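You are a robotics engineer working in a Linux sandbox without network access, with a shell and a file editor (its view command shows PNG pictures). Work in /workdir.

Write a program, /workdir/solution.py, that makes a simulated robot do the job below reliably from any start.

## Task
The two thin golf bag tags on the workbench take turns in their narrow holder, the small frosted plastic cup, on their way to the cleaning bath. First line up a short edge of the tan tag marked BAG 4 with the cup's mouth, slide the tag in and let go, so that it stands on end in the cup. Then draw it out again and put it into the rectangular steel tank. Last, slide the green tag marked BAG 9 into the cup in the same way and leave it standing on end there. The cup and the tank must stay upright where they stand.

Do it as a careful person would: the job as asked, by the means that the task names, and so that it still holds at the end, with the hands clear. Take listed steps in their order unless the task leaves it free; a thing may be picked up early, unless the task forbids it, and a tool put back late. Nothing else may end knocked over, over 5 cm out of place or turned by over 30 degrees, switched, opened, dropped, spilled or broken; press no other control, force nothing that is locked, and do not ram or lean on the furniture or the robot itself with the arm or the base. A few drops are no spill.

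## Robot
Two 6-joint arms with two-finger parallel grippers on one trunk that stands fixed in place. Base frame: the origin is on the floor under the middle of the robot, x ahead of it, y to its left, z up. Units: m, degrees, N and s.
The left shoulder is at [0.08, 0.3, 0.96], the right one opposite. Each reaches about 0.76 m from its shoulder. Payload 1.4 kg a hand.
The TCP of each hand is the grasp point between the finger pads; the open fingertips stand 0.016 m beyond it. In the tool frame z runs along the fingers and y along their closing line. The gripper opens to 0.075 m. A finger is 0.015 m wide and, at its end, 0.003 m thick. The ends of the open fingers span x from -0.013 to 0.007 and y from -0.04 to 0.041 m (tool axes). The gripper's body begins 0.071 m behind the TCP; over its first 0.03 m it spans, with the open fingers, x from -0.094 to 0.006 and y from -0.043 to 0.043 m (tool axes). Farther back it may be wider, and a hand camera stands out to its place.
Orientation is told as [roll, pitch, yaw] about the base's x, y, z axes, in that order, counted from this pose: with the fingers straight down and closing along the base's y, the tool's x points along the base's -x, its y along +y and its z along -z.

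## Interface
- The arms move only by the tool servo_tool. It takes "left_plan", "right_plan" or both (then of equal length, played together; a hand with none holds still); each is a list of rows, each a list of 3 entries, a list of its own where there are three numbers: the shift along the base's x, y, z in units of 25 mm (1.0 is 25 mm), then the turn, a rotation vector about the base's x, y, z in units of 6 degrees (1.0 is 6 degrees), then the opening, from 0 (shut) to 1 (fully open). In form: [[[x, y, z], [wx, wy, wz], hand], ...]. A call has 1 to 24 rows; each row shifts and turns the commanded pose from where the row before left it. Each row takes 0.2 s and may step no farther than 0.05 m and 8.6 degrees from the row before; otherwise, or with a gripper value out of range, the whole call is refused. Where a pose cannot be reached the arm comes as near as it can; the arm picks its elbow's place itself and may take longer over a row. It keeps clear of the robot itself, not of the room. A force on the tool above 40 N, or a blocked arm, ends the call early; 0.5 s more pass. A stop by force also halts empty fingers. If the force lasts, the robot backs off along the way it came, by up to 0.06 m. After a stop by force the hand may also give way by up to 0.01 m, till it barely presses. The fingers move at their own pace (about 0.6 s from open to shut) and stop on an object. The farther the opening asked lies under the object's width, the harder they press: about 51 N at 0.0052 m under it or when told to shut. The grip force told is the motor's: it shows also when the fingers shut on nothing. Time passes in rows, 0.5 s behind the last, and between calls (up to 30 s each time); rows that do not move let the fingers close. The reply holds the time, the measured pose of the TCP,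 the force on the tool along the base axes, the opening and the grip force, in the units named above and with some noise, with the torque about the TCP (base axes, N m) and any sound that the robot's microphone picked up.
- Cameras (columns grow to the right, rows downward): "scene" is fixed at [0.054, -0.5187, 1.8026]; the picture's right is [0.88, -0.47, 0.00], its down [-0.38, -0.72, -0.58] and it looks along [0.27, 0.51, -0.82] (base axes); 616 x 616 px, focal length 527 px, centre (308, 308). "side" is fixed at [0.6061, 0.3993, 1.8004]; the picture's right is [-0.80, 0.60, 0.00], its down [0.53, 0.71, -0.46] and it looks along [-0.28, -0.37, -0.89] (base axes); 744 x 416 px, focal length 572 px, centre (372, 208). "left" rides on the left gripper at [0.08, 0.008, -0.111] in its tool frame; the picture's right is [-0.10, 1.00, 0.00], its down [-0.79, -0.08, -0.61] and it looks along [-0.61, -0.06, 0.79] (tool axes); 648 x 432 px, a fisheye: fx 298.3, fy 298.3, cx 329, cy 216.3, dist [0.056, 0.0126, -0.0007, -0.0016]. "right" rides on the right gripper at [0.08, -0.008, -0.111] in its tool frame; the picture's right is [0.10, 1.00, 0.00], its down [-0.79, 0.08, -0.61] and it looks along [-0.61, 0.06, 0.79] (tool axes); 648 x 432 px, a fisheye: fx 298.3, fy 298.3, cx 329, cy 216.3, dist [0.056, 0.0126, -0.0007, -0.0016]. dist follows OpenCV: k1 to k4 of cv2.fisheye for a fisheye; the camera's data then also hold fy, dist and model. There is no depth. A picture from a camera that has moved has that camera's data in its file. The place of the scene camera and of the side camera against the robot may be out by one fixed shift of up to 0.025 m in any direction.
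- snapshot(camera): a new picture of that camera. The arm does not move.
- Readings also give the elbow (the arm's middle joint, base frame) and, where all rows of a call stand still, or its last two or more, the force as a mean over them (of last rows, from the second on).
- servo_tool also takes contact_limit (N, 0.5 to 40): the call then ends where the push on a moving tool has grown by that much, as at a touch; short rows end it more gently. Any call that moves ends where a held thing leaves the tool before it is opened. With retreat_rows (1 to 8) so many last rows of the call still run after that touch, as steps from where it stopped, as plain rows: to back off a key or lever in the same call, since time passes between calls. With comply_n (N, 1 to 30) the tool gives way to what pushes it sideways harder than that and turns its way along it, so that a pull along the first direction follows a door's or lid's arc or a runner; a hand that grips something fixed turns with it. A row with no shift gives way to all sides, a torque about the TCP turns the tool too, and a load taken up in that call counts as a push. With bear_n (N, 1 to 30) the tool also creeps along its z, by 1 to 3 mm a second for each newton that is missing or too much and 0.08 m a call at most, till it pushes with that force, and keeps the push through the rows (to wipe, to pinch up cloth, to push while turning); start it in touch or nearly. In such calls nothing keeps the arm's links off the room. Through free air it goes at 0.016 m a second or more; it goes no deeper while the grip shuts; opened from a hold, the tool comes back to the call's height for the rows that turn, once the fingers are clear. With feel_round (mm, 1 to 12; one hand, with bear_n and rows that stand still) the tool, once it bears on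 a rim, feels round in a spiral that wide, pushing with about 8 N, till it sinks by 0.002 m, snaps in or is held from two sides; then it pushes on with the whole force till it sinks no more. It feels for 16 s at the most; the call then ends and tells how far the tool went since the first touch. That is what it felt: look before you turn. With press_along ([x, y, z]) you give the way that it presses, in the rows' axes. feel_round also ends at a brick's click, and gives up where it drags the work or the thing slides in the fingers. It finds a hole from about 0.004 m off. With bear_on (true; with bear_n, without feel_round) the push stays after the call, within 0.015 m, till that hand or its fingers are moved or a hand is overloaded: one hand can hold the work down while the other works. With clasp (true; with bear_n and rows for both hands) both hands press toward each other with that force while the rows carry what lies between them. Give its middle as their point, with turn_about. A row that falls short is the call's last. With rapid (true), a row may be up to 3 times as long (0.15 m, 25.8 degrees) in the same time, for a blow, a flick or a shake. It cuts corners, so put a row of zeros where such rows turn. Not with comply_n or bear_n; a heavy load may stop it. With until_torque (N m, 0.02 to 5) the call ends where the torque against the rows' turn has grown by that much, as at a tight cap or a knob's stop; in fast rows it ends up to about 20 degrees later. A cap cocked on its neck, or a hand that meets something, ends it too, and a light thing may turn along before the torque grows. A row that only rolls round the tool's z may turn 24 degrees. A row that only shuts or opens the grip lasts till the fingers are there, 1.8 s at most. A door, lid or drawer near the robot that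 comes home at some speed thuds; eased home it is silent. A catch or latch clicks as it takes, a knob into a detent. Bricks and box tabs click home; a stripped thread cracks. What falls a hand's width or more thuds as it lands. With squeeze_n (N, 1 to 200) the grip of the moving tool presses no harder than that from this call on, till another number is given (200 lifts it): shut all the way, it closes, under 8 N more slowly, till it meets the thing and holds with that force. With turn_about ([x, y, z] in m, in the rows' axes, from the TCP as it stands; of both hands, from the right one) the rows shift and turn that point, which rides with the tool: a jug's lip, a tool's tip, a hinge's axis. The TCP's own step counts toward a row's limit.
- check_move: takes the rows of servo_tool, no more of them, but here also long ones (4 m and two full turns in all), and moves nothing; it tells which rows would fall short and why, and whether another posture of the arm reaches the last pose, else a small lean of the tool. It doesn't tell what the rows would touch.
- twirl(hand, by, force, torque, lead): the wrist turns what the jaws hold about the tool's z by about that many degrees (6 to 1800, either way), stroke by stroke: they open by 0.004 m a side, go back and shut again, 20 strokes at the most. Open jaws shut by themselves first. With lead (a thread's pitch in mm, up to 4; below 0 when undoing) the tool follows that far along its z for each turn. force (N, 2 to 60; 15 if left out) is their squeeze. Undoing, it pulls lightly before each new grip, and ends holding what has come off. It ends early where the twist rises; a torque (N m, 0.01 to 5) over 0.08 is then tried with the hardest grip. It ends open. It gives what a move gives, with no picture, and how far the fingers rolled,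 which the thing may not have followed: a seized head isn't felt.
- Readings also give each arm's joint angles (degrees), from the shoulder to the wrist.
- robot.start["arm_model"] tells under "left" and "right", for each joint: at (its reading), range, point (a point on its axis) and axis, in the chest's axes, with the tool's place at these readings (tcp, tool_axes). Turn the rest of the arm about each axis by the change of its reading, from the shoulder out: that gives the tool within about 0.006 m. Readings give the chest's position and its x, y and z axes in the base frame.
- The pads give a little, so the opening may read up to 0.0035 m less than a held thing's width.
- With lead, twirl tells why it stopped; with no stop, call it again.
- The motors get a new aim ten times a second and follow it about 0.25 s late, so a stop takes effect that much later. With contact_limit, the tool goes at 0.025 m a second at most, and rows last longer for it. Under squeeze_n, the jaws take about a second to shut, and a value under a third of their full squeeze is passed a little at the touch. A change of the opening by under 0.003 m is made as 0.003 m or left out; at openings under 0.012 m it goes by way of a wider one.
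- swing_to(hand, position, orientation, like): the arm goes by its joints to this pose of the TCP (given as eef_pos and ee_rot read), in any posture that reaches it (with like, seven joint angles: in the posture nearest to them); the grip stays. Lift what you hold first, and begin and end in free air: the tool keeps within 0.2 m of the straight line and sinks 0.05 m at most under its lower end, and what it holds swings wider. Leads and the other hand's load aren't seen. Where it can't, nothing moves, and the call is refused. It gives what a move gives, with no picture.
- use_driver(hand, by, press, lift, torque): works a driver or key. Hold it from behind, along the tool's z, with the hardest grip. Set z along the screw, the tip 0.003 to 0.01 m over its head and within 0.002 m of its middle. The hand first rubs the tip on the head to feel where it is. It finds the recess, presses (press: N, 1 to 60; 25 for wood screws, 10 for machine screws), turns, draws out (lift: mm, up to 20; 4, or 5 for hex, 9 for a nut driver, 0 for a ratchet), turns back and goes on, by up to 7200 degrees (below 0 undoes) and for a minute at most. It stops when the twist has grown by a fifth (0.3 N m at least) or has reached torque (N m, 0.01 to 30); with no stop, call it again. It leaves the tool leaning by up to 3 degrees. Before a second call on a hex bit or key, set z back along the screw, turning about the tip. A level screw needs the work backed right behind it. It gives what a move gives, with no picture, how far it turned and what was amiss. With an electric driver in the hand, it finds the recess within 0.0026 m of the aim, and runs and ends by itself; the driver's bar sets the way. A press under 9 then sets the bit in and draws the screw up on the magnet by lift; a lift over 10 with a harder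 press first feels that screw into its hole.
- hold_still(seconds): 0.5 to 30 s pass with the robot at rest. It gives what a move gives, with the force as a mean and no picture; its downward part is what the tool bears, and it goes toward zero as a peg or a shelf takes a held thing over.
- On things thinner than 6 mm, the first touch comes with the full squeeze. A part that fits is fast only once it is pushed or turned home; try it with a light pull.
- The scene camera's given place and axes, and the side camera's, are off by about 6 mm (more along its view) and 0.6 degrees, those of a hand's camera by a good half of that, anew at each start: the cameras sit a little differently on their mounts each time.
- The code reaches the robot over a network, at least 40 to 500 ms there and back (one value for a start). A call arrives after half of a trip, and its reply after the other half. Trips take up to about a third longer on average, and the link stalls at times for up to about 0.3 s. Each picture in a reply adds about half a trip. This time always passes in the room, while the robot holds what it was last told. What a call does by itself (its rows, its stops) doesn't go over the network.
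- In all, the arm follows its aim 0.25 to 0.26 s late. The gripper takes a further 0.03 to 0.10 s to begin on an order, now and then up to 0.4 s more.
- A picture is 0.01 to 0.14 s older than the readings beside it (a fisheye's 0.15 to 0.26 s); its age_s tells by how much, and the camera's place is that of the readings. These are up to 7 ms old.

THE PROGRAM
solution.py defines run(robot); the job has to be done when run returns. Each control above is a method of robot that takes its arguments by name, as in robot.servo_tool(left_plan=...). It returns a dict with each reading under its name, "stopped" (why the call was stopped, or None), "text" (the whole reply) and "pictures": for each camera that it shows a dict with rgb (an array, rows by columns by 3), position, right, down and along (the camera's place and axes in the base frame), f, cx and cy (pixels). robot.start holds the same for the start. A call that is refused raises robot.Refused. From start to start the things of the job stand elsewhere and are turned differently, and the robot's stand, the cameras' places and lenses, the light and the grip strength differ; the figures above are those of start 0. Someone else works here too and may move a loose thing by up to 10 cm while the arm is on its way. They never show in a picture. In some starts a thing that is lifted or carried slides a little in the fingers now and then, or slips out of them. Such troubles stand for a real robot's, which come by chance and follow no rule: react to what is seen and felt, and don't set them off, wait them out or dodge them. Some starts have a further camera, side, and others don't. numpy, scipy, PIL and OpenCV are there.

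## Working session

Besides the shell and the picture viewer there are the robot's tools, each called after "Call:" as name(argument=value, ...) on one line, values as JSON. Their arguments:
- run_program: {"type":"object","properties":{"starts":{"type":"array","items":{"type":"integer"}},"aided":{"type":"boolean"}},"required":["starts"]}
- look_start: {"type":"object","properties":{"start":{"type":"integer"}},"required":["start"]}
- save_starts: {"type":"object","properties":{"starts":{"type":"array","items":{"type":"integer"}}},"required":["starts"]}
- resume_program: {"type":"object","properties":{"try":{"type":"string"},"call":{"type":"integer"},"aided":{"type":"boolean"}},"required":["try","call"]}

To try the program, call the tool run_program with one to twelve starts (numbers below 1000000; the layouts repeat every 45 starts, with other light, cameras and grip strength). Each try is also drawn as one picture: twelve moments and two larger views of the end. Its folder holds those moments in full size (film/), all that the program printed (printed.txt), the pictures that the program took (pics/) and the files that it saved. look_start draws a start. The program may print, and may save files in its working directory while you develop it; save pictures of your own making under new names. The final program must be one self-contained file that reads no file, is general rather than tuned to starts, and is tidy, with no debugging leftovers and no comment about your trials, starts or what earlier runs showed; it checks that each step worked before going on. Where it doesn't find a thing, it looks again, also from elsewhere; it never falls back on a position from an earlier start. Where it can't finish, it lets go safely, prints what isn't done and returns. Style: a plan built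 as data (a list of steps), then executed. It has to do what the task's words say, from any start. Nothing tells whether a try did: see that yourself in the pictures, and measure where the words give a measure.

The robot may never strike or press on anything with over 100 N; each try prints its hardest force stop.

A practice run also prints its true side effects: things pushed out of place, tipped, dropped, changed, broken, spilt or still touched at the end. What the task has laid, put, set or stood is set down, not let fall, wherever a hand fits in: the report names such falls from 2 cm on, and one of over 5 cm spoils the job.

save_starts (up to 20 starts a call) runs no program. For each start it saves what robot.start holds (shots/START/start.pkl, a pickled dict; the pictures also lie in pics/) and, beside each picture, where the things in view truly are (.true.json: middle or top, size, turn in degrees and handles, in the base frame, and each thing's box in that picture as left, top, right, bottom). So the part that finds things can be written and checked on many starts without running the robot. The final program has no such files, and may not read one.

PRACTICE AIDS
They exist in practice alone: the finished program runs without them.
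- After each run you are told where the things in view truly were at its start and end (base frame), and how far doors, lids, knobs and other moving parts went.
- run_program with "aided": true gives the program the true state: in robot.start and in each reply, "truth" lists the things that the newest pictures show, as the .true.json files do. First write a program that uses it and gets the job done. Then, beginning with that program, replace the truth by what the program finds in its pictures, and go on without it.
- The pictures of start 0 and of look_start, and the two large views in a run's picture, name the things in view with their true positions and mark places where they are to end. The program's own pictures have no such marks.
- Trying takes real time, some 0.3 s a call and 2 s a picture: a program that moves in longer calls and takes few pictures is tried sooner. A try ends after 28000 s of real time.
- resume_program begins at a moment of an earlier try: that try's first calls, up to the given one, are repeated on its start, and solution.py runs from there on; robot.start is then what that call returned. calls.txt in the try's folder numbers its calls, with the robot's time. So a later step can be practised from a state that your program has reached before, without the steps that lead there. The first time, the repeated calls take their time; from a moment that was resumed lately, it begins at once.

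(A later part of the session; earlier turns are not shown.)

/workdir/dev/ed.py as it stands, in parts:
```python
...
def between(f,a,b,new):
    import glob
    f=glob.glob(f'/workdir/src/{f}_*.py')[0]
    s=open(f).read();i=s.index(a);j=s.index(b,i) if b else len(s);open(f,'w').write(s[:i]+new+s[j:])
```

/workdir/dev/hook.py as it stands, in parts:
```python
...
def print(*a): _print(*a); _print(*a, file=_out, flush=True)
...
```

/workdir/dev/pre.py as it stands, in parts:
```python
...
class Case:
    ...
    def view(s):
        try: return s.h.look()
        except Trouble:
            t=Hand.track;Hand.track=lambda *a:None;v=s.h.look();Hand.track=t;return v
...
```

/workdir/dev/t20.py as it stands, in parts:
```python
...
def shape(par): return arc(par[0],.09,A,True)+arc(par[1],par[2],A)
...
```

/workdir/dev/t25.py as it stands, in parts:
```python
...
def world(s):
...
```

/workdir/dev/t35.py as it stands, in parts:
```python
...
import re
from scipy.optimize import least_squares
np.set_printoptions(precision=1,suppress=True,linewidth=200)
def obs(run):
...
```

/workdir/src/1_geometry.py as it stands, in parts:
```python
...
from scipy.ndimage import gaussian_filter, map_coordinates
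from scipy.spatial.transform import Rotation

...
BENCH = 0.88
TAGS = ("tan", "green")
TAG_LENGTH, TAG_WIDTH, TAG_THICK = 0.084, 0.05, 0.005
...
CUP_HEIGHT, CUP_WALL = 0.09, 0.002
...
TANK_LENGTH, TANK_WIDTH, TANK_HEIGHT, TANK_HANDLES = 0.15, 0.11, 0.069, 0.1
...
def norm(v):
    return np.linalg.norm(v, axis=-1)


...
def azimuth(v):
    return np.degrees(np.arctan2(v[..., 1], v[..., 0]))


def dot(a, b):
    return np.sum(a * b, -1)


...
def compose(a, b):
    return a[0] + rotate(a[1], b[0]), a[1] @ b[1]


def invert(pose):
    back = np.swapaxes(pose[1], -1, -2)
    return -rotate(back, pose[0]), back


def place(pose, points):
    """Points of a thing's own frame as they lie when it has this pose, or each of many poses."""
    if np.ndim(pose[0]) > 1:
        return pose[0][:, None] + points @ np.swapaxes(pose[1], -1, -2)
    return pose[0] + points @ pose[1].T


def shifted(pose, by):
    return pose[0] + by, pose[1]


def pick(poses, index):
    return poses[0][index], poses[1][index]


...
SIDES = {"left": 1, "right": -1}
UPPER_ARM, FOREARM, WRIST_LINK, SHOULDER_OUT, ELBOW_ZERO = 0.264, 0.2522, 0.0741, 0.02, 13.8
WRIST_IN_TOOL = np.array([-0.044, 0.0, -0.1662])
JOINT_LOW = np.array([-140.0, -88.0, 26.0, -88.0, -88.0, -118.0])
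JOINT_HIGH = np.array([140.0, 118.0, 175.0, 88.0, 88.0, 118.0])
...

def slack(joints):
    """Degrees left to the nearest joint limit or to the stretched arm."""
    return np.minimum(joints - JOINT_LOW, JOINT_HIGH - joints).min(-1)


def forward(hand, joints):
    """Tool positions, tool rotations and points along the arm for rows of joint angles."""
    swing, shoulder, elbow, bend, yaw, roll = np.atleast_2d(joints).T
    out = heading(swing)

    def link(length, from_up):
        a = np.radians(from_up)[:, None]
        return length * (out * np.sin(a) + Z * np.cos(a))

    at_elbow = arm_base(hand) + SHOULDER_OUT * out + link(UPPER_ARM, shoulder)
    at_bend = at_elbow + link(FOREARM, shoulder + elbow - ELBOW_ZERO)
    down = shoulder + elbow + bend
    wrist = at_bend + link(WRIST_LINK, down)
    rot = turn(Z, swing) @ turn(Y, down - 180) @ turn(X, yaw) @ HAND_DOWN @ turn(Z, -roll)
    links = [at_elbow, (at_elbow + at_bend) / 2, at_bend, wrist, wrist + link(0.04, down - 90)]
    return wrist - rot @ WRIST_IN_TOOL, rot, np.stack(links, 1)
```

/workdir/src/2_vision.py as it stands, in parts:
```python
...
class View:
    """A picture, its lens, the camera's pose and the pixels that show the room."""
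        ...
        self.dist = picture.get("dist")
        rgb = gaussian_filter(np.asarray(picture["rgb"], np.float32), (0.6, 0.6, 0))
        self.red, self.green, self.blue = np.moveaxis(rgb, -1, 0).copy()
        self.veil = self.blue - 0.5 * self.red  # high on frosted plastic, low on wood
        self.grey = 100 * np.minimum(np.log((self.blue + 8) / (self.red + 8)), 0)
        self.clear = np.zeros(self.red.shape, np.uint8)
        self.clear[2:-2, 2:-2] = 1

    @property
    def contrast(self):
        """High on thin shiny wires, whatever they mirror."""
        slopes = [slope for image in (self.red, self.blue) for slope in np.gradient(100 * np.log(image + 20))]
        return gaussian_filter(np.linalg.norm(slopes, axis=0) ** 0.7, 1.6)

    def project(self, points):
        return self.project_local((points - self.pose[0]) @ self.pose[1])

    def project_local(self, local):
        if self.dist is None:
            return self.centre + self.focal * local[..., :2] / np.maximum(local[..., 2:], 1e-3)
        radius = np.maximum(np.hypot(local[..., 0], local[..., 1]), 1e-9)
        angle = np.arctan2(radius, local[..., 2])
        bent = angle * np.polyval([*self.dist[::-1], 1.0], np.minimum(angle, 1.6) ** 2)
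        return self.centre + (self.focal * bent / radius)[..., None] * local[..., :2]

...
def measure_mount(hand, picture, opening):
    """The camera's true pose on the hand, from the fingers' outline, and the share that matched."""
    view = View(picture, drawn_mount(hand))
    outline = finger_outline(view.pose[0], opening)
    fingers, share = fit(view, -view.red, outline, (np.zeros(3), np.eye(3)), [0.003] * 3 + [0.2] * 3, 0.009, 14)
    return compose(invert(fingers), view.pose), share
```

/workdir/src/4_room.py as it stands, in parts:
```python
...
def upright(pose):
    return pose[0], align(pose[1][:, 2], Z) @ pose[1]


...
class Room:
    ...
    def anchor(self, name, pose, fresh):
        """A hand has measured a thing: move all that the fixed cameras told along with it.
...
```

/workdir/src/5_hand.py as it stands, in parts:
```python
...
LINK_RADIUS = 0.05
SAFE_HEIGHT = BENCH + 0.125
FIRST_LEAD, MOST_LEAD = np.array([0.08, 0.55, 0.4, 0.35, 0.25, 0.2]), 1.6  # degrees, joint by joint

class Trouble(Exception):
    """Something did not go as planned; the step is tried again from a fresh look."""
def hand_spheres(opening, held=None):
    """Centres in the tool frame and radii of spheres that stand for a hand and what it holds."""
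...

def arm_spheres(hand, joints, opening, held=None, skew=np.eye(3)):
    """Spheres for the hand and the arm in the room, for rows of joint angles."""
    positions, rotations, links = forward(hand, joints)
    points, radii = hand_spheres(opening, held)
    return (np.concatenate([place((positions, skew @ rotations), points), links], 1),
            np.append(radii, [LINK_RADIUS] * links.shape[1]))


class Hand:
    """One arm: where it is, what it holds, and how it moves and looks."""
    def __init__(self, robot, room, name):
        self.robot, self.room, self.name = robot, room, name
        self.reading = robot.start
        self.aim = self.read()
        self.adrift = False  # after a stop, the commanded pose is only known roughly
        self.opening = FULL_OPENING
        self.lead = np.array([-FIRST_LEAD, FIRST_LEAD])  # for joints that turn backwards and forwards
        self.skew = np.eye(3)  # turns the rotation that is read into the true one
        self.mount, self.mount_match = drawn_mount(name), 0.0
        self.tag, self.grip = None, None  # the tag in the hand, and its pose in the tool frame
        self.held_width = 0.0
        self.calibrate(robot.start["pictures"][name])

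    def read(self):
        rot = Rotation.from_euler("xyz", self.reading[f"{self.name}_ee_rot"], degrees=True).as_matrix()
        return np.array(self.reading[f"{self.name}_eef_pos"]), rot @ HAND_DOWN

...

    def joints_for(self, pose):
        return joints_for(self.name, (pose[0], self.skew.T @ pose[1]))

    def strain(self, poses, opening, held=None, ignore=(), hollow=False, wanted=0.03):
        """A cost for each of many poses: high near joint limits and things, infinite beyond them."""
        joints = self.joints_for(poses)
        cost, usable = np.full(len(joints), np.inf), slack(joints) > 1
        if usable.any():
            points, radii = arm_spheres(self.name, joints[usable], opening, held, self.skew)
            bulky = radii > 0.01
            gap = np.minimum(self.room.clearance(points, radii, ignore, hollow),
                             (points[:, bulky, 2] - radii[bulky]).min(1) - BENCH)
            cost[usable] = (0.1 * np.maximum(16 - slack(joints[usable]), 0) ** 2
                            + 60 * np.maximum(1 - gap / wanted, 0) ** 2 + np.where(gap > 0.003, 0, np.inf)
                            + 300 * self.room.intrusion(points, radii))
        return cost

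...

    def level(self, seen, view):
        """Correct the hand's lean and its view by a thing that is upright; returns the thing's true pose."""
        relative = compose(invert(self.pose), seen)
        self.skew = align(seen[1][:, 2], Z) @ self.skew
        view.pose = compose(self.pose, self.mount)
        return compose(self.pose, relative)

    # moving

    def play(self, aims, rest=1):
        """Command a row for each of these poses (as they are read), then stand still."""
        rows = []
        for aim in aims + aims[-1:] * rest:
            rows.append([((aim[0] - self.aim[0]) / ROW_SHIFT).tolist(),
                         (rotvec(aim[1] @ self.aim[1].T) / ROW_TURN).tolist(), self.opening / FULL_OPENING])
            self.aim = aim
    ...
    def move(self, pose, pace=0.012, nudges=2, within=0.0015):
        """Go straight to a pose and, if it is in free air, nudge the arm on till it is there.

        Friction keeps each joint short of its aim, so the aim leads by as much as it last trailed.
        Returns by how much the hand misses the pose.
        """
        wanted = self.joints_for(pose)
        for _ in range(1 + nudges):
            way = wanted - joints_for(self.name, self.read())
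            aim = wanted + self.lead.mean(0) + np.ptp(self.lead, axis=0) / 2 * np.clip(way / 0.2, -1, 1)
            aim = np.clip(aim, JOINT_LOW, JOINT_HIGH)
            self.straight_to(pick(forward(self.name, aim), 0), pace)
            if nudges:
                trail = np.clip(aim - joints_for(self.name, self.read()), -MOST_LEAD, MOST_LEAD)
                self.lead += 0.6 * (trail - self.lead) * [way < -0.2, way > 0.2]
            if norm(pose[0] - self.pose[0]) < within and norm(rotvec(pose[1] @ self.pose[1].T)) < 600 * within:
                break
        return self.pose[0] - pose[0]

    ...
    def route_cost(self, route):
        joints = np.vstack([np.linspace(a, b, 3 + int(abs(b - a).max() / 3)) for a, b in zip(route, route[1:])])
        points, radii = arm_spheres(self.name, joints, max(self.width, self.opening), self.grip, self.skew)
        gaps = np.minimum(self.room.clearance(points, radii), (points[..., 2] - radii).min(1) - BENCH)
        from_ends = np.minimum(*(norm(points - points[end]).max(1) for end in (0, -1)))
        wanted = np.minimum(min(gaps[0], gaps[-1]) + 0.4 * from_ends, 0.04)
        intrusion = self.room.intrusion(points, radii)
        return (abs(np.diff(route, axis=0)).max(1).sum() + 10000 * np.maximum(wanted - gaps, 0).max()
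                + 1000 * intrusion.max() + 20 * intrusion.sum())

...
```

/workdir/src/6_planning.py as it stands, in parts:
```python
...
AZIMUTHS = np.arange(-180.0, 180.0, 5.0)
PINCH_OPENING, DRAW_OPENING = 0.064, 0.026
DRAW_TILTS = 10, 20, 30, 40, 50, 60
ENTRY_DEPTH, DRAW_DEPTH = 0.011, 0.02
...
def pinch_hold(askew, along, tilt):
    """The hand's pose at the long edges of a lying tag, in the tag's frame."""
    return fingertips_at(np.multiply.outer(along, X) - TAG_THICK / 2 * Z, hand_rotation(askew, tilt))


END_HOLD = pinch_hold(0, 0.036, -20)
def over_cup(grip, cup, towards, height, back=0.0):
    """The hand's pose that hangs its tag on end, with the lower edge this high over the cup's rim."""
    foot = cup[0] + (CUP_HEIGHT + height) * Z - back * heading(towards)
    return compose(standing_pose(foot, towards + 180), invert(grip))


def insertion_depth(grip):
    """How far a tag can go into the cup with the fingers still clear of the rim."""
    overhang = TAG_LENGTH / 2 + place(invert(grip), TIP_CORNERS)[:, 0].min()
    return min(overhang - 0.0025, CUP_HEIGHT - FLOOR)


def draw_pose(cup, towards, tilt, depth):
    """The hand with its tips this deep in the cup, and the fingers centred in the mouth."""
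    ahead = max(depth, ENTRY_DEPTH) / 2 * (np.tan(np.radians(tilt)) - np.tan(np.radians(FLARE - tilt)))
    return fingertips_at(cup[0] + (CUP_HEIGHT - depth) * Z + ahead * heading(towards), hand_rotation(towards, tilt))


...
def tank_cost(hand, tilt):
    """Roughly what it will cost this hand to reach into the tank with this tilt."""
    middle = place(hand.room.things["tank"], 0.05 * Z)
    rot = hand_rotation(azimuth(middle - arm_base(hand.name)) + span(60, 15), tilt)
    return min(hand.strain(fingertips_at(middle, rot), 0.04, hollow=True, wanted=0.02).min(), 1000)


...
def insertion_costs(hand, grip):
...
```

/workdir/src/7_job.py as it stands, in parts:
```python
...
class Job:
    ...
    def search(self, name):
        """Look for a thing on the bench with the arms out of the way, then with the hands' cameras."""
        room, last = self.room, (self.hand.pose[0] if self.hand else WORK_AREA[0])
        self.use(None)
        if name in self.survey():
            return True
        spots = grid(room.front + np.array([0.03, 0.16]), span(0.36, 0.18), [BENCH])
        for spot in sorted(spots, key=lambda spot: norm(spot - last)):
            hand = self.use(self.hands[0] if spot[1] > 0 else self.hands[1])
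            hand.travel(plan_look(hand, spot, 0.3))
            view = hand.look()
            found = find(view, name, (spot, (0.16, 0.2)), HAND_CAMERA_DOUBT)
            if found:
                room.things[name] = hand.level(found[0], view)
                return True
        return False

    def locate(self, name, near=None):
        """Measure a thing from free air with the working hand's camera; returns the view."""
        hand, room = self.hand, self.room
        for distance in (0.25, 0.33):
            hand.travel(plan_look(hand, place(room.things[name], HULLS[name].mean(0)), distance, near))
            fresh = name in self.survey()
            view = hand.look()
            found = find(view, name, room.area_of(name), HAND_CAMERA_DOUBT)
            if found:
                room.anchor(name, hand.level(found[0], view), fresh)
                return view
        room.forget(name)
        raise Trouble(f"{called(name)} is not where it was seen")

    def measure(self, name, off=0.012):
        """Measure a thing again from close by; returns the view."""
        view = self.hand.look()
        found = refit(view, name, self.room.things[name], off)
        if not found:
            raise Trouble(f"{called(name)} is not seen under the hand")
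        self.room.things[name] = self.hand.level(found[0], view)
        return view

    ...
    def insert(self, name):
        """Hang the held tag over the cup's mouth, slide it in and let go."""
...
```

Call:
run_program(starts=[7,2,10], aided=true)

```text
start 7: the program ran to its end; ended at 77 s after 88 calls; force stops 0; side effects: none; picture: runs/012_start7/film.png
truly, at the start (base frame, m): bag tag middle [0.352, -0.195, 0.882], turned 47.0 degrees; dosing cup top [0.545, 0.017, 0.884], turned 74.0 degrees; ultrasonic pot top [0.378, 0.277, 0.884], turned -67.0 degrees; bag tag middle [0.469, -0.14, 0.882], turned -132.0 degrees; screw of the shaft vise middle [0.29, -0.57, 0.961], turned to 0.0 degrees (shut 0.0, open 2880.0); lift-out tank of the ultrasonic bath middle [0.378, 0.277, 0.93], turned -67.0 degrees; jaw of the shaft vise middle [0.419, -0.57, 0.944], slid to 0.0 (shut 0.0, open 0.048); wooden shoe brush middle [0.57, 0.3, 0.899], turned -90.0 degrees; trolley battery middle [0.57, 0.505, 0.955], turned -90.0 degrees; red ball marker middle [0.52, -0.225, 0.882], turned 90.0 degrees; blow button of the air compressor middle [0.615, -0.365, 0.932], slid to -0.0 (shut 0.0, open 0.003); clear dosing cup middle [0.545, 0.017, 0.925], turned 74.0 degrees
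truly, at the end (base frame, m): bag tag middle [0.352, -0.195, 0.882], turned 47.0 degrees; dosing cup top [0.545, 0.017, 0.884], turned 74.0 degrees; ultrasonic pot top [0.378, 0.277, 0.884], turned -67.0 degrees; bag tag middle [0.469, -0.14, 0.882], turned -132.0 degrees; red ball marker middle [0.52, -0.225, 0.882], turned 90.0 degrees; clear dosing cup middle [0.545, 0.017, 0.925], turned 74.0 degrees; blow button of the air compressor middle [0.615, -0.365, 0.932], slid to -0.0 (shut 0.0, open 0.003); lift-out tank of the ultrasonic bath middle [0.378, 0.277, 0.93], turned -67.0 degrees; polishing cloth middle [0.702, 0.068, 0.883], its own corners [[0.603, 0.171, 0.884], [0.597, -0.026, 0.883], [0.796, -0.032, 0.883], [0.802, 0.165, 0.884]], 100% lying open; trolley battery middle [0.57, 0.505, 0.955], turned -90.0 degrees; black tees drawer of the parts cabinet middle [0.848, -0.125, 1.321], slid to 0.0 (shut 0.0, open 0.11); tan tees drawer of the parts cabinet middle [0.848, -0.235, 1.321], slid to 0.0 (shut 0.0, open 0.11); trolley battery middle [0.57, 0.675, 0.955], turned -90.0 degrees; black golf tee middle [0.874, -0.125, 1.313], turned 90.0 degrees
truly, parts that move: screw of the shaft vise turns from 0 (shut) to 2880 (open) degrees: 0 at the start, 0 to 0 on the way, 0 at the end; jaw of the shaft vise slides from 0 (shut) to 48 (open) mm: 0 at the start, 0 to 0 on the way, 0 at the end; blow button of the air compressor slides from 0 (shut) to 3 (open) mm: -0 at the start, -0 to -0 on the way, -0 at the end; black tees drawer of the parts cabinet slides from 0 (shut) to 110 (open) mm: 0 at the start, 0 to 0 on the way, 0 at the end; tan tees drawer of the parts cabinet slides from 0 (shut) to 110 (open) mm: 0 at the start, 0 to 0 on the way, 0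 at the end; orange tees drawer of the parts cabinet slides from 0 (shut) to 110 (open) mm: 0 at the start, 0 to 0 on the way, 0 at the end

start 2: the program ran to its end; ended at 87 s after 88 calls; force stops 0; side effects: none; picture: runs/012_start2/film.png
truly, at the start (base frame, m): bag tag middle [0.397, -0.06, 0.882], turned -171.0 degrees; dosing cup top [0.467, 0.042, 0.884], turned -7.0 degrees; ultrasonic pot top [0.487, 0.228, 0.884], turned -116.0 degrees; bag tag middle [0.433, -0.158, 0.882], turned 61.0 degrees; screw of the shaft vise middle [0.29, -0.37, 0.961], turned to 0.0 degrees (shut 0.0, open 2880.0); jaw of the shaft vise middle [0.419, -0.37, 0.944], slid to 0.0 (shut 0.0, open 0.048); lift-out tank of the ultrasonic bath middle [0.487, 0.228, 0.93], turned -116.0 degrees; clear dosing cup middle [0.467, 0.042, 0.925], turned -7.0 degrees; wooden shoe brush middle [0.57, 0.5, 0.899], turned -90.0 degrees; red ball marker middle [0.52, -0.259, 0.882], turned 90.0 degrees; power switch of the shoe buffer middle [0.593, -0.67, 0.97], turned to -7.0 degrees (shut -7.0, open 7.0); polishing cloth middle [0.702, 0.268, 0.883], its own corners [[0.603, 0.371, 0.884], [0.597, 0.174, 0.883], [0.796, 0.168, 0.883], [0.802, 0.365, 0.884]], 100% lying open
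truly, at the end (base frame, m): bag tag middle [0.397, -0.06, 0.882], turned -171.0 degrees; dosing cup top [0.467, 0.042, 0.884], turned -7.0 degrees; ultrasonic pot top [0.487, 0.228, 0.884], turned -116.0 degrees; bag tag middle [0.433, -0.158, 0.882], turned 61.0 degrees; blow button of the air compressor middle [0.615, -0.165, 0.932], slid to -0.0 (shut 0.0, open 0.003); red ball marker middle [0.52, -0.259, 0.882], turned 90.0 degrees; clear dosing cup middle [0.467, 0.042, 0.925], turned -7.0 degrees; jaw of the shaft vise middle [0.419, -0.37, 0.944], slid to 0.0 (shut 0.0, open 0.048); screw of the shaft vise middle [0.29, -0.37, 0.961], turned to 0.0 degrees (shut 0.0, open 2880.0); wooden shoe brush middle [0.57, 0.5, 0.899], turned -90.0 degrees; tan tees drawer of the parts cabinet middle [0.848, -0.035, 1.321], slid to 0.0 (shut 0.0, open 0.11); lift-out tank of the ultrasonic bath middle [0.487, 0.228, 0.93], turned -116.0 degrees; trolley battery middle [0.57, 0.705, 0.955], turned -90.0 degrees
truly, parts that move: screw of the shaft vise turns from 0 (shut) to 2880 (open) degrees: 0 at the start, 0 to 0 on the way, 0 at the end; jaw of the shaft vise slides from 0 (shut) to 48 (open) mm: 0 at the start, 0 to 0 on the way, 0 at the end; power switch of the shoe buffer turns from -7 (shut) to 7 (open) degrees: -7 at the start, -7 to -7 on the way, -7 at the end; blow button of the air compressor slides from 0 (shut) to 3 (open) mm: -0 at the start, -0 to -0 on the way, -0 at the end; tan tees drawer of the parts cabinet slides from 0 (shut) to 110 (open) mm: 0 at the start, 0 to 0 on the way, 0 at the end

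start 10: the program ran to its end; ended at 92 s after 89 calls; force stops 0; side effects: none; picture: runs/012_start10/film.png
truly, at the start (base frame, m): bag tag middle [0.494, -0.12, 0.882], turned 88.0 degrees; dosing cup top [0.599, -0.01, 0.884], turned -20.0 degrees; ultrasonic pot top [0.452, 0.134, 0.884], turned -12.0 degrees; bag tag middle [0.476, -0.323, 0.882], turned -53.0 degrees; lift-out tank of the ultrasonic bath middle [0.452, 0.134, 0.93], turned -12.0 degrees; red ball marker middle [0.57, -0.339, 0.882], turned 90.0 degrees; trolley battery middle [0.62, 0.355, 0.955], turned -90.0 degrees; wooden shoe brush middle [0.62, 0.15, 0.899], turned -90.0 degrees; trolley battery middle [0.62, 0.525, 0.955], turned -90.0 degrees; power switch of the air compressor middle [0.503, 0.31, 0.525], turned to -7.0 degrees (shut -7.0, open 7.0); clear dosing cup middle [0.599, -0.01, 0.925], turned -20.0 degrees; blow button of the air compressor middle [0.665, -0.515, 0.932], slid to -0.0 (shut 0.0, open 0.003); screw of the shaft vise middle [0.34, -0.72, 0.961], turned to 0.0 degrees (shut 0.0, open 2880.0); start button of the shoe dryer middle [0.543, 0.668, 0.915], slid to -0.0 (shut 0.0, open 0.003)
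truly, at the end (base frame, m): bag tag middle [0.494, -0.12, 0.882], turned 88.0 degrees; dosing cup top [0.599, -0.01, 0.884], turned -20.0 degrees; ultrasonic pot top [0.452, 0.134, 0.884], turned -12.0 degrees; bag tag middle [0.476, -0.323, 0.882], turned -53.0 degrees; clear dosing cup middle [0.599, -0.01, 0.925], turned -20.0 degrees; red ball marker middle [0.57, -0.339, 0.882], turned 90.0 degrees; lift-out tank of the ultrasonic bath middle [0.452, 0.134, 0.93], turned -12.0 degrees; polishing cloth middle [0.752, -0.082, 0.883], its own corners [[0.653, 0.021, 0.884], [0.647, -0.176, 0.883], [0.846, -0.182, 0.883], [0.852, 0.015, 0.884]], 100% lying open; wooden shoe brush middle [0.62, 0.15, 0.899], turned -90.0 degrees; start button of the shoe dryer middle [0.543, 0.668, 0.915], slid to -0.0 (shut 0.0, open 0.003)
truly, parts that move: power switch of the air compressor turns from -7 (shut) to 7 (open) degrees: -7 at the start, -7 to -7 on the way, -7 at the end; blow button of the air compressor slides from 0 (shut) to 3 (open) mm: -0 at the start, -0 to -0 on the way, -0 at the end; screw of the shaft vise turns from 0 (shut) to 2880 (open) degrees: 0 at the start, 0 to 0 on the way, 0 at the end; start button of the shoe dryer slides from 0 (shut) to 3 (open) mm: -0 at the start, -0 to -0 on the way, -0 at the end
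```

```bash
cd /workdir && cat > dev/t39.py <<'E'
exec(open('dev/pre.py').read())
np.set_printoptions(precision=2)
for run in sys.argv[1:]:
    o=pickle.load(open(f'runs/{run}/play.pkl','rb'));s=run
    for k in range(0,len(o),3):
        (h,tilt,j,_,qa,A),(_,_,_,_,qb,B),(_,_,_,_,qc,C)=o[k:k+3]
        g=[cv2.cvtColor(np.ascontiguousarray(x['rgb']),cv2.COLOR_RGB2GRAY) for x in(A,B,C)]
        m=np.zeros_like(g[1]);m[10:170,60:-60]=1
        p=cv2.goodFeaturesToTrack(g[1],300,.01,5,mask=m)
        fa,sa,_=cv2.calcOpticalFlowPyrLK(g[1],g[0],p,None,maxLevel=4);fc,sc,_=cv2.calcOpticalFlowPyrLK(g[1],g[2],p,None,maxLevel=4)
        a,c=(fa-p)[:,0],(fc-p)[:,0];ok=(sa[:,0]>0)&(sc[:,0]>0)&(norm(a)>4)
        r=np.median((dot(a,c)/dot(a,a))[ok])
        da,dc=qa[j]-qb[j],qc[j]-qb[j]     # (dc-w)/(da-w)=r
        w=(dc-r*da)/(1-r)
        if j==0: s+=f'\n  tilt {tilt}:'
        s+=f'  j{j} play {w:5.2f} (dc {dc:5.2f})'
    print(s)
E
python3 dev/t39.py 012_start7 012_start2 012_start10
```

```text
012_start7
  tilt 20:  j0 play  0.47 (dc -0.79)  j1 play -0.83 (dc -1.16)  j2 play  0.19 (dc -0.42)  j3 play  0.21 (dc -1.01)  j4 play  0.19 (dc -0.13)  j5 play  0.05 (dc -0.54)
  tilt 70:  j0 play  0.36 (dc -0.57)  j1 play -0.19 (dc -0.93)  j2 play -0.07 (dc -1.38)  j3 play -0.10 (dc -1.21)  j4 play -0.05 (dc -0.95)  j5 play -0.00 (dc -0.25)
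012_start2
  tilt 20:  j0 play  0.31 (dc  0.01)  j1 play -0.26 (dc -1.00)  j2 play  0.03 (dc -0.43)  j3 play -0.21 (dc -0.70)  j4 play  0.31 (dc -0.38)  j5 play  0.04 (dc -0.69)
  tilt 70:  j0 play  0.27 (dc -0.48)  j1 play -0.01 (dc -0.59)  j2 play  0.10 (dc -1.10)  j3 play -0.05 (dc -1.16)  j4 play  0.29 (dc -0.26)  j5 play -0.17 (dc -0.50)
012_start10
  tilt 20:  j0 play  0.22 (dc -0.44)  j1 play  0.02 (dc -1.11)  j2 play -0.14 (dc -0.83)  j3 play -0.82 (dc -0.97)  j4 play  0.10 (dc -0.47)  j5 play  0.01 (dc -0.58)
  tilt 70:  j0 play  0.06 (dc  0.17)  j1 play  0.22 (dc -0.71)  j2 play -0.08 (dc -1.36)  j3 play -0.34 (dc -0.89)  j4 play -0.02 (dc -0.41)  j5 play -0.18 (dc -0.22)
```

```bash
cd /workdir && cat > dev/t40.py <<'E'
exec(open('dev/pre.py').read())
np.set_printoptions(precision=0)
R=[]
for s in range(60):
    st=pickle.load(open(f'shots/{s}/start.pkl','rb'))
    for h in SIDES:
        p=st['pictures'][h];m,sh=measure_mount(h,p,st[h+'_gripper_width']);v=View(p,m)
        row=[v.project(place(invert(pinch_hold(0,a,t)),-.042*X))[1] for a,t in((.036,-20),(.030,-20),(.036,-30),(.03,-30))]
        R.append([s,p['f'],p['cx'],p['cy'],*row,*(1000*m[0]),100*sh])
R=np.array(R)
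print(np.percentile(R,[0,5,25,50,75,95,100],0));print(R[[4,5,12,13,14,15,20,21]])
E
python3 dev/t40.py
```

```text
[[   0.  298.  329.  216.   10.   23.   23.   33.   72.  -13. -118.   27.]
 [   3.  298.  329.  216.   19.   32.   31.   41.   75.  -11. -116.   57.]
 [  15.  298.  329.  216.   26.   38.   37.   47.   79.   -8. -113.   76.]
 [  30.  298.  329.  216.   30.   42.   40.   50.   80.   -1. -111.   90.]
 [  44.  298.  329.  216.   33.   45.   43.   53.   82.    9. -109.   97.]
 [  56.  298.  329.  216.   39.   50.   48.   58.   85.   11. -105.  100.]
 [  59.  298.  329.  216.   41.   53.   50.   60.   86.   14. -102.  100.]]
[[   2.  298.  329.  216.   29.   41.   39.   50.   80.    8. -109.  100.]
 [   2.  298.  329.  216.   29.   41.   39.   49.   80.   -6. -111.   70.]
 [   6.  298.  329.  216.   29.   41.   39.   50.   80.    9. -108.   95.]
 [   6.  298.  329.  216.   38.   50.   48.   58.   85.   -8. -114.   82.]
 [   7.  298.  329.  216.   17.   29.   29.   39.   74.   12. -106.   95.]
 [   7.  298.  329.  216.   10.   23.   23.   33.   72.   -5. -104.   62.]
 [  10.  298.  329.  216.   35.   47.   45.   56.   83.    7. -107.   85.]
 [  10.  298.  329.  216.   30.   42.   40.   50.   81.   -9. -116.   93.]]
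```

```bash
cd /workdir && sed -n 33,236p runs/011_start10/trace.txt | grep -v -E "fit_label|grip \[" | cut -c1-175
```

```text
[21]   choose reach the cup 78 [np.float64(80.0)]
[21]   choose look at the cup's mouth -18 []
[22]   travel r [ 518.7  -84.6 1086.3] az 79 tilt 69 slack 26 miss [-0.5 -0.3  3.4]
[23]    fit_cup 0.70
[23]   level [595.2 -13.6 883.7] yaw 1 skew [-0.6 -1.5 -0. ]
[24]   move r [ 589.   -47.7 1074.9] miss [ -3.7  -2.9 -40.1] [-1.2  6.2 -0.1] F [-10.2, -1.0, -3.5]
[26]   move r [ 590.7  -37.8 1065.9] miss [ 0.3 -0.7 -1.1] [ 0.   0.1 -0.2] F [8.4, 0.7, 1.9]
[27]    fit_cup 0.67
[27]   level [600.4   3.  886.2] yaw 0 skew [-0.4 -1.  -0. ]
  trouble: the right arm stopped: it fell short
  stock tan edges at call 28
pick up the tan tag
[29]   choose set the tan tag down 174 []
[32]   travel r [ 425.3 -159.1  938.5] az -104 tilt -10 slack 2 miss [ 0.1  1.8 -3.5]
[34]   move r [ 425.4 -159.1  906.4] miss [-2.8 -2.2 -3.9] [-0.2  1.1 -0.2] F [1.0, 0.8, 1.3]
[35]   move r [ 425.4 -159.1  895.4] miss [0.3 1.8 4.1] [ 0.6 -0.1  0.1] F [1.0, -0.2, 4.2]
[36]   opening 0.0626 0.0627
[37]   choose pinch the tan tag 118 ['left', 0.064]
[39]   travel r [ 200. -520. 1130.] az -55 tilt 30 slack 7 miss [ 0.8 -0.1 -1.2]
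[39]   choose look from close by 7 []
[41]   travel l [ 377.8  -63.9 1024. ] az -48 tilt 30 slack 26 miss [-1.8  1.5  1.1]
[43]   survey {'tan': (417, -126), 'green': (460, -335), 'cup': (595, -1), 'tank': (438, 126)}
[44]   find tan 1.0
[44]   level [ 433.7 -110.9  881.3] yaw 78 skew [-0.8 -2.   0. ]
[44]   choose pinch the tan tag 1028 ['left', 0.064]
[45]   travel l [442.4 -69.8 946. ] az 78 tilt -20 slack 5 miss [ 0.6 -1.2  4.3]
[46]   level [ 435.8 -112.7  883.2] yaw 78 skew [-0.1 -1.7 -0. ]
[48]   move l [444.4 -71.4 915.9] miss [-0.9  0.2 -1.3] [ 0.2  0.2 -0.1] F [-2.3, 1.4, -1.2]
[49]   level [ 436.2 -113.   883.5] yaw 78 skew [-0.2 -1.8 -0. ]
[50]   move l [444.8 -71.8 905.2] miss [-0.5 -1.   0.1] [-0.1 -0.1 -0.1] F [3.0, -1.3, 1.0]
[51]   level [ 435.4 -113.6  883.2] yaw 78 skew [-0.2 -1.7 -0. ]
[52]   move l [444.1 -72.4 895.4] miss [-0.9 -0.7  2. ] [-0.1  0.  -0.2] F [-10.3, 6.3, -1.3]
[53]   opening 0 0.0486
[55]   choose set the tan tag down 796 []
[56]   travel l [444.6 -79.  937.3] az 75 tilt -20 slack 2 miss [2.2 0.9 4.6]
[58]   move l [444.6 -79.  905.4] miss [ 0.   0.2 -1.4] [0.3 0.3 0.1] F [5.4, -2.5, 0.4]
[59]   move l [444.6 -79.  894.4] miss [ 1.3 -0.7  4.2] [-0.4 -0.2  0.2] F [7.1, -3.8, 2.4]
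[60]   opening 0.0626 0.0627
[61]   choose pinch the tan tag 760 ['right', 0.064]
[63]   travel l [ 200.  520. 1130.] az 55 tilt 30 slack 7 miss [ 0.8  1.2 -1. ]
[63]   choose look from close by 3 []
[64]   travel r [ 383.7 -135.7 1026.7] az 26 tilt 20 slack 19 miss [-0.4 -1.9  5. ]
[66]   survey {'tan': (434, -117), 'green': (477, -319), 'cup': (612, 14), 'tank': (456, 141)}
[67]   find tan 1.0
[67]   level [ 429.9 -122.7  886.1] yaw 71 skew [-0.4  0.8 -0. ]
[67]   choose pinch the tan tag 136 ['right', 0.062]
[68]   travel r [ 429.1 -125.   950.9] az 71 tilt 10 slack 18 miss [ 0.4 -3.2  0.8]
[69]   level [ 429.4 -121.7  884.1] yaw 72 skew [-0.6  0.3 -0. ]
[71]   move r [ 428.7 -123.9  916.9] miss [-2.  -1.2 -1.3] [-0.3  0.5 -0.3] F [0.8, 1.2, 0.4]
[72]   level [ 429.9 -122.4  884.1] yaw 72 skew [-0.6  0.1 -0. ]
[74]   move r [ 429.2 -124.7  905.9] miss [ 0.2 -0.7 -0.4] [-0.1 -0.1 -0.1] F [6.3, 3.3, 1.1]
[75]   level [ 430.4 -123.9  884.5] yaw 71 skew [-0.7  0.2 -0. ]
[76]   move r [ 429.7 -126.1  896.8] miss [-0.6 -0.2  0.4] [ 0.1  0.1 -0. ] F [2.8, 1.8, 2.7]
[77]   opening 0 0.0486
[79]   choose set the tan tag down 129 []
[80]   travel r [427.  -60.8 937.3] az 15 tilt 10 slack 18 miss [-1.1 -3.6  1.9]
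[82]   move r [427.  -60.8 905.3] miss [ 0.1 -0.1  0.6] [ 0.3  0.1 -0.2] F [-0.7, -0.5, 0.2]
[83]   move r [427.  -60.8 894.3] miss [0.5 0.4 3.5] [ 0.3 -0.  -0.2] F [2.5, 0.6, 4.4]
[84]   opening 0.0626 0.0627
[85]   choose pinch the tan tag 119 ['left', 0.064]
[87]   travel r [ 200. -520. 1130.] az -55 tilt 30 slack 7 miss [ 0.7  0.1 -0.8]
[87]   choose look from close by 7 []
[88]   travel l [ 368.2   -9.6 1023.6] az -44 tilt 30 slack 29 miss [-5.3  4.2  1.2]
[90]   survey {'tan': (430, -61), 'green': (473, -324), 'cup': (608, 9), 'tank': (451, 136)}
[91]   find tan 1.0
[91]   level [435.2 -55.9 880.6] yaw 18 skew [-0.1 -2.6 -0. ]
[91]   choose pinch the tan tag 1004 ['left', 0.064]
[92]   travel l [395.1 -68.8 945.3] az -162 tilt -20 slack 9 miss [-1.1  1.7  1. ]
[93]   level [435.8 -55.7 882.1] yaw -162 skew [-0.8 -2.   0. ]
[95]   move l [395.8 -68.9 914.8] miss [-0.3  1.1 -2. ] [-0.1  0.1  0.1] F [-2.9, 5.8, -2.1]
[96]   level [435.1 -56.  881.9] yaw -162 skew [-0.8 -1.6  0. ]
[98]   move l [395.1 -69.2 903.6] miss [ 0.5 -0.4  0.3] [-0.2  0.  -0.1] F [0.4, -2.5, 1.0]
[99]   level [435.6 -55.8 882. ] yaw -162 skew [-1.1 -1.8  0. ]
[100]   move l [395.6 -69.  894.3] miss [-0.3  1.   2. ] [ 0.1 -0.3  0.2] F [-2.5, 3.3, 2.0]
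[101]   opening 0 0.0486
stand the tan tag in the cup
[103]   choose reach the cup 1001 [np.float64(0.0)]
[103]   choose look from close by 69 []
[105]   travel l [ 507.   175.3 1062.9] az 3 tilt 30 slack 9 miss [-1.9  0.5  2.6]
[107]   survey {'green': (478, -319), 'cup': (613, 15), 'tank': (456, 141)}
[108]   find cup 0.59
[108]   level [611.4  16.5 878.7] yaw 1 skew [ 0.1 -2.7 -0. ]
[108]   choose reach the cup 443 [np.float64(-75.0)]
[108]   choose look at the cup's mouth -18 []
[109]   travel l [ 539.    73.4 1075.7] az -74 tilt 69 slack 32 miss [-1.8  0.4  1.6]
[110]    fit_cup 0.90
[110]   level [609.5  10.2 875.4] yaw 0 skew [-0.4 -2.1 -0. ]
[111]   move l [ 600.6   43.2 1066.3] miss [ 1.3  3.1 -0.2] [-0.  -0.   0.4] F [4.7, 0.5, 3.5]
[113]   move l [ 603.2   33.5 1057.3] miss [-0.   1.2 -5.6] [0.1 0.8 0.1] F [0.8, 0.1, 0.9]
[114]    fit_cup 0.87
[114]   level [609.6  12.8 878.2] yaw 1 skew [-0.1 -2.6 -0. ]
[116]   move l [ 603.2   36.  1060.2] miss [ -4.3   0.4 -12.1] [ 0.7  2.5 -0.1] F [0.6, 0.0, -1.6]
[117]    fit_cup 0.64
[117]   level [602.3  12.3 879.6] yaw 0 skew [-2.5 -2.7  0. ]
[119]   move l [ 596.    35.8 1061.4] miss [ -2.6   1.1 -25.1] [ 1.1  3.7 -0.1] F [3.1, 0.1, 1.5]
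[120]    fit_cup 0.50
  trouble: the cup is not seen under the hand
  stock tan edges at call 120
pick up the tan tag
[121]   choose set the tan tag down 1020 []
[122]   travel l [479.2 348.6 936.8] az -105 tilt -21 slack 19 miss [ 2.9 -1.8 13.8]
  trouble: the left arm stopped: it fell short
  trouble: the left arm stopped: it fell short
  stock tan edges at call 126
pick up the tan tag
  trouble: there is no way to set the tan tag down
  stock tan edges at call 127
pick up the tan tag
  trouble: there is no way to set the tan tag down
  stock tan edges at call 128
pick up the tan tag
  trouble: there is no way to set the tan tag down
  stock tan edges at call 129
pick up the tan tag
  trouble: there is no way to set the tan tag down
  stock tan edges at call 130
pick up the tan tag
  trouble: there is no way to set the tan tag down
  stock tan edges at call 131
pick up the tan tag
  trouble: there is no way to set the tan tag down
  stock tan edges at call 132
pick up the tan tag
  trouble: there is no way to set the tan tag down
  stock tan edges at call 133
pick up the tan tag
  trouble: there is no way to set the tan tag down
  stock tan edges at call 134
pick up the tan tag
  trouble: there is no way to set the tan tag down
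  trouble: there is no way to set the tan tag down
  trouble: there is no way to set the tan tag down
  trouble: there is no way to set the tan tag down
Not done: pick up the tan tag; stand the tan tag in the cup; draw the tan tag out of the cup; put the tan tag into the tank; pick up the green tag; stand the green tag in the 
calls 135 cpu 65
```

```bash
cd /workdir && cp -r src dev/src_011 && python3 - <<'E'
import sys;sys.path.insert(0,'dev');from ed import *
sub(1,"from scipy.spatial.transform","from scipy.optimize import least_squares\nfrom scipy.spatial.transform")
sub(1,"JOINT_LOW = np.array([-140.0, -88.0, 26.0,","JOINT_LOW = np.array([-140.0, -88.0, 17.0,")
between(1,"def slack(","def forward(",'''def slack(joints):
    """Degrees left to the nearest joint limit; 2 mm left to the stretched arm count as one."""
    stretch = (UPPER_ARM + FOREARM) * (1 - np.cos(np.radians(joints[..., 2] - ELBOW_ZERO) / 2))
    return np.minimum(np.minimum(joints - JOINT_LOW, JOINT_HIGH - joints).min(-1), stretch / 0.002)


''')
sub(5,'''def arm_spheres(hand, joints, opening, held=None, skew=np.eye(3)):
    """Spheres for the hand and the arm in the room, for rows of joint angles."""
    positions, rotations, links = forward(hand, joints)
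    points, radii = hand_spheres(opening, held)
    return (np.concatenate([place((positions, skew @ rotations), points), links], 1),
            np.append(radii, [LINK_RADIUS] * links.shape[1]))


''','')
sub(5,"FIRST_LEAD, MOST_LEAD =","""OFFSET_DOUBT = np.array([0.7, 1.2, 1.2, 1.5, 1.5, 4.0])  # degrees by which the joints' readings may be out
TOPS = {"tan": 0.0, "green": 0.0, "cup": CUP_HEIGHT, "tank": TANK_HEIGHT}  # where a thing is measured best
FIRST_LEAD, MOST_LEAD =""")
sub(5,"""        self.skew = np.eye(3)  # turns the rotation that is read into the true one
""","""        self.offsets = np.zeros(6)  # the true joint angles less those that are read
        self.sightings = []
""")
between(5,"    @property\n    def pose(self):","    @property\n    def width",'''    @property
    def joints(self):
        return joints_for(self.name, self.read())

    @property
    def pose(self):
        return self.pose_at(self.joints)

''')
between(5,"    def joints_for(self, pose):","    def strain(",'''    def pose_at(self, joints):
        return pick(forward(self.name, joints + self.offsets), 0)

    def joints_for(self, pose):
        return joints_for(self.name, pose) - self.offsets

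    def spheres(self, joints, opening, held):
        """Spheres for the hand and the arm in the room, for rows of joint angles."""
        *poses, links = forward(self.name, joints + self.offsets)
        points, radii = hand_spheres(opening, held)
        return np.concatenate([place(poses, points), links], 1), np.append(radii, [LINK_RADIUS] * links.shape[1])

''')
sub(5,"arm_spheres(self.name, joints[usable], opening, held, self.skew)","self.spheres(joints[usable], opening, held)")
sub(5,"arm_spheres(self.name, joints, max(self.width, self.opening), self.grip, self.skew)","self.spheres(joints, max(self.width, self.opening), self.grip)")
sub(5,"""            cost[usable] = (0.1 * np.maximum(16 - slack(joints[usable]), 0) ** 2
""","""            left = slack(joints[usable])
            cost[usable] = (0.1 * np.maximum(16 - left, 0) ** 2 + 4 * np.maximum(5 - left, 0) ** 2
""")
between(5,"    def level(self, seen, view):","    # moving",'''    def learn(self, name, seen, view):
        """Correct the joints' offsets and a view by a thing that it shows; returns the thing's true pose."""
        top = compose(invert(self.pose), (place(seen, TOPS[name] * Z), seen[1]))
        self.sightings.append((name, self.joints, *top))
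        self.offsets = least_squares(self.discrepancies, self.offsets).x
        view.pose = compose(self.pose, self.mount)
        return upright(shifted(compose(self.pose, top), -TOPS[name] * Z))

    def discrepancies(self, offsets):
        """With the right offsets, things are seen upright on the bench, and mostly where they were seen last."""
        names, joints, *tops = map(np.array, zip(*self.sightings))
        points, rots = compose(forward(self.name, joints + offsets), tops)
        heights = [BENCH + (TOPS[name] or TAG_THICK / 2) for name in names]
        last = [max(np.flatnonzero(names[:k] == name), default=k) for k, name in enumerate(names)]
        turned = (azimuth(rots[..., 0]) - azimuth(rots[last, :, 0]) + 90) % 180 - 90
        misses = np.column_stack([np.degrees(rots[:, :2, 2]), turned * (names != "cup"),
                                  (points[:, 2] - heights) / 0.003, (points - points[last])[:, :2] / 0.003])
        return np.append(offsets / OFFSET_DOUBT, np.arcsinh(misses))

''')
sub(5,"""        wanted = self.joints_for(pose)
        for _ in range(1 + nudges):
            way = wanted - joints_for(self.name, self.read())
""","""        wanted = np.clip(self.joints_for(pose), JOINT_LOW, JOINT_HIGH)
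        if norm(self.pose_at(wanted)[0] - pose[0]) > 0.005:
            raise Trouble(f"the {self.name} arm can't reach far enough")
        for _ in range(1 + nudges):
            way = wanted - self.joints
""")
sub(5,"trail = np.clip(aim - joints_for(self.name, self.read()), -MOST_LEAD, MOST_LEAD)","trail = np.clip(aim - self.joints, -MOST_LEAD, MOST_LEAD)")
sub(7,"hand.level(found[0], view)\n                return True","hand.learn(name, found[0], view)\n                return True")
sub(7,"room.anchor(name, hand.level(found[0], view), fresh)","room.anchor(name, hand.learn(name, found[0], view), fresh)")
sub(7,"self.hand.level(found[0], view)","self.hand.learn(name, found[0], view)")
E
cat > dev/t41.py <<'E'
exec(open('dev/t25.py').read().split("if __name__")[0])
for s in range(int(sys.argv[1]),int(sys.argv[2])):
    room,hands,T=world(s);cup=room.things['cup'];o=f'{s:2d} cup {cup[0][0]:.3f} {cup[0][1]:6.3f}'
    g=invert(END_HOLD);n=len(AZIMUTHS)
    for dx in (0,.012):
        room.things['cup']=shifted(cup,dx*X);c=room.things['cup']
        def spread(v,k): return np.min([np.roll(v,j)+.3*5*abs(j) for j in range(-k,k+1)],0)
        ins={h:insertion_costs(h,g) for h in hands}
        deep={h:h.strain(over_cup(g,c,AZIMUTHS,-insertion_depth(g)),PINCH_OPENING,ignore=['cup',*TAGS]) for h in hands}
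        def dr(k):
            out=[]
            for h in hands:
                for t in DRAW_TILTS:
                    p=draw_pose(c,AZIMUTHS,t,DRAW_DEPTH);S=lambda z:h.strain(shifted(p,z*Z),DRAW_OPENING,ignore=['cup',*TAGS])
                    out.append(np.maximum(S(0),S(.05))+spread(S(.1),k)+.03*max(t-30,0)**2+tank_cost(h,t))
            v=np.min(out,0);return np.minimum(np.roll(v,n//4),np.roll(v,-n//4))
        d0,d1=dr(0),dr(7)
        o+=' | ins %3.0f'%min(v.min() for v in ins.values())
        for d in(d0,d1):
            o+='  %3.0f'%min((v+d).min() for v in ins.values())
            o+=' %3.0f'%min((np.minimum(spread(ins[h],9)+deep[h],ins[h])+d).min() for h in hands)
    print(o,flush=True)
E
python3 dev/t41.py 0 23 > /tmp/a.txt & python3 dev/t41.py 23 45 > /tmp/b.txt; wait; cat /tmp/a.txt /tmp/b.txt
```

```text
 0 cup 0.511  0.110 | ins   0    5   5    5   5 | ins   0    5   5    5   5
 1 cup 0.449  0.067 | ins   0    0   0    0   0 | ins   0    2   2    2   2
 2 cup 0.467  0.042 | ins   0    3   3    3   3 | ins   0    3   3    3   3
 3 cup 0.511 -0.053 | ins   0   16  16   16  16 | ins   0   16  16   16  16
 4 cup 0.431  0.029 | ins   0    1   1    1   1 | ins   0    3   3    3   3
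 5 cup 0.478  0.101 | ins   0    2   2    2   2 | ins   0    3   3    3   3
 6 cup 0.488 -0.137 | ins   0    4   4    4   4 | ins   0    4   4    4   4
 7 cup 0.545  0.017 | ins   0   18  18   18  18 | ins   0   22  22   22  22
 8 cup 0.497 -0.109 | ins   0   52  52   52  52 | ins   0   53  53   53  53
 9 cup 0.481 -0.002 | ins   0    5   5    5   5 | ins   0   10  10   10  10
10 cup 0.599 -0.010 | ins   0   81  79   80  71 | ins   0   90  90   89  89
11 cup 0.490  0.039 | ins   0    3   3    3   3 | ins   0    4   4    4   4
12 cup 0.513 -0.077 | ins   0   38  38   38  38 | ins   0   61  61   61  61
13 cup 0.543 -0.065 | ins   0   31  30   30  30 | ins   0   32  28   27  27
14 cup 0.528  0.060 | ins   0   16  16   15  15 | ins   0   18  18   18  18
15 cup 0.512 -0.119 | ins   0   27  27   27  27 | ins   0   28  28   28  28
16 cup 0.445 -0.231 | ins   0    0   0    0   0 | ins   0    0   0    0   0
17 cup 0.517 -0.127 | ins   0    3   3    3   3 | ins   0    5   5    5   5
18 cup 0.540 -0.047 | ins   0   31  31   31  31 | ins   0   31  31   31  31
19 cup 0.505 -0.103 | ins   0   10  10    9   9 | ins   0   15  15   13  13
20 cup 0.599 -0.001 | ins   0  108  84  108  82 | ins   0  111 101  110  90
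21 cup 0.501  0.050 | ins   0    5   5    5   5 | ins   0    7   7    7   7
22 cup 0.491 -0.002 | ins   0    9   9    9   9 | ins   0   16  16   16  16
23 cup 0.407  0.028 | ins   0    0   0    0   0 | ins   0    0   0    0   0
24 cup 0.455  0.001 | ins   0    4   4    4   4 | ins   0    4   4    4   4
25 cup 0.500  0.036 | ins   0    5   5    5   5 | ins   0    8   8    8   8
26 cup 0.479 -0.115 | ins   0   10  10   10  10 | ins   0   10  10   10  10
27 cup 0.532  0.027 | ins   0   23  23   23  23 | ins   0   23  23   23  23
28 cup 0.520 -0.027 | ins   0   16  16   16  16 | ins   0   18  18   18  18
29 cup 0.488  0.080 | ins   0    6   6    6   6 | ins   0    6   6    6   6
30 cup 0.491  0.163 | ins   0    0   0    0   0 | ins   0    2   2    2   2
31 cup 0.521  0.033 | ins   0   19  19   19  19 | ins   0   26  24   24  24
32 cup 0.476 -0.077 | ins   0    6   6    6   6 | ins   0    6   6    6   6
33 cup 0.457 -0.341 | ins   0    6   6    6   6 | ins   0    6   6    6   6
34 cup 0.537  0.042 | ins   0   20  20   20  20 | ins   0   27  27   27  27
35 cup 0.474 -0.110 | ins   1   13  11   13  11 | ins   1   13  13   13  13
36 cup 0.537 -0.290 | ins   0   13  13   13  13 | ins   0   37  37   29  29
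37 cup 0.413  0.065 | ins   0    0   0    0   0 | ins   0    0   0    0   0
38 cup 0.507 -0.015 | ins   0   14  14   14  14 | ins   0   14  14   14  14
39 cup 0.427  0.057 | ins   0    0   0    0   0 | ins   0    0   0    0   0
40 cup 0.477 -0.033 | ins   0   13  13   13  13 | ins   0   15  15   15  15
41 cup 0.491  0.219 | ins   0    0   0    0   0 | ins   0    0   0    0   0
42 cup 0.488  0.087 | ins   0    3   3    3   3 | ins   0    3   3    3   3
43 cup 0.565 -0.090 | ins   0   38  32   32  32 | ins   0   59  37   34  34
44 cup 0.402  0.086 | ins   0    0   0    0   0 | ins   0    0   0    0   0
```

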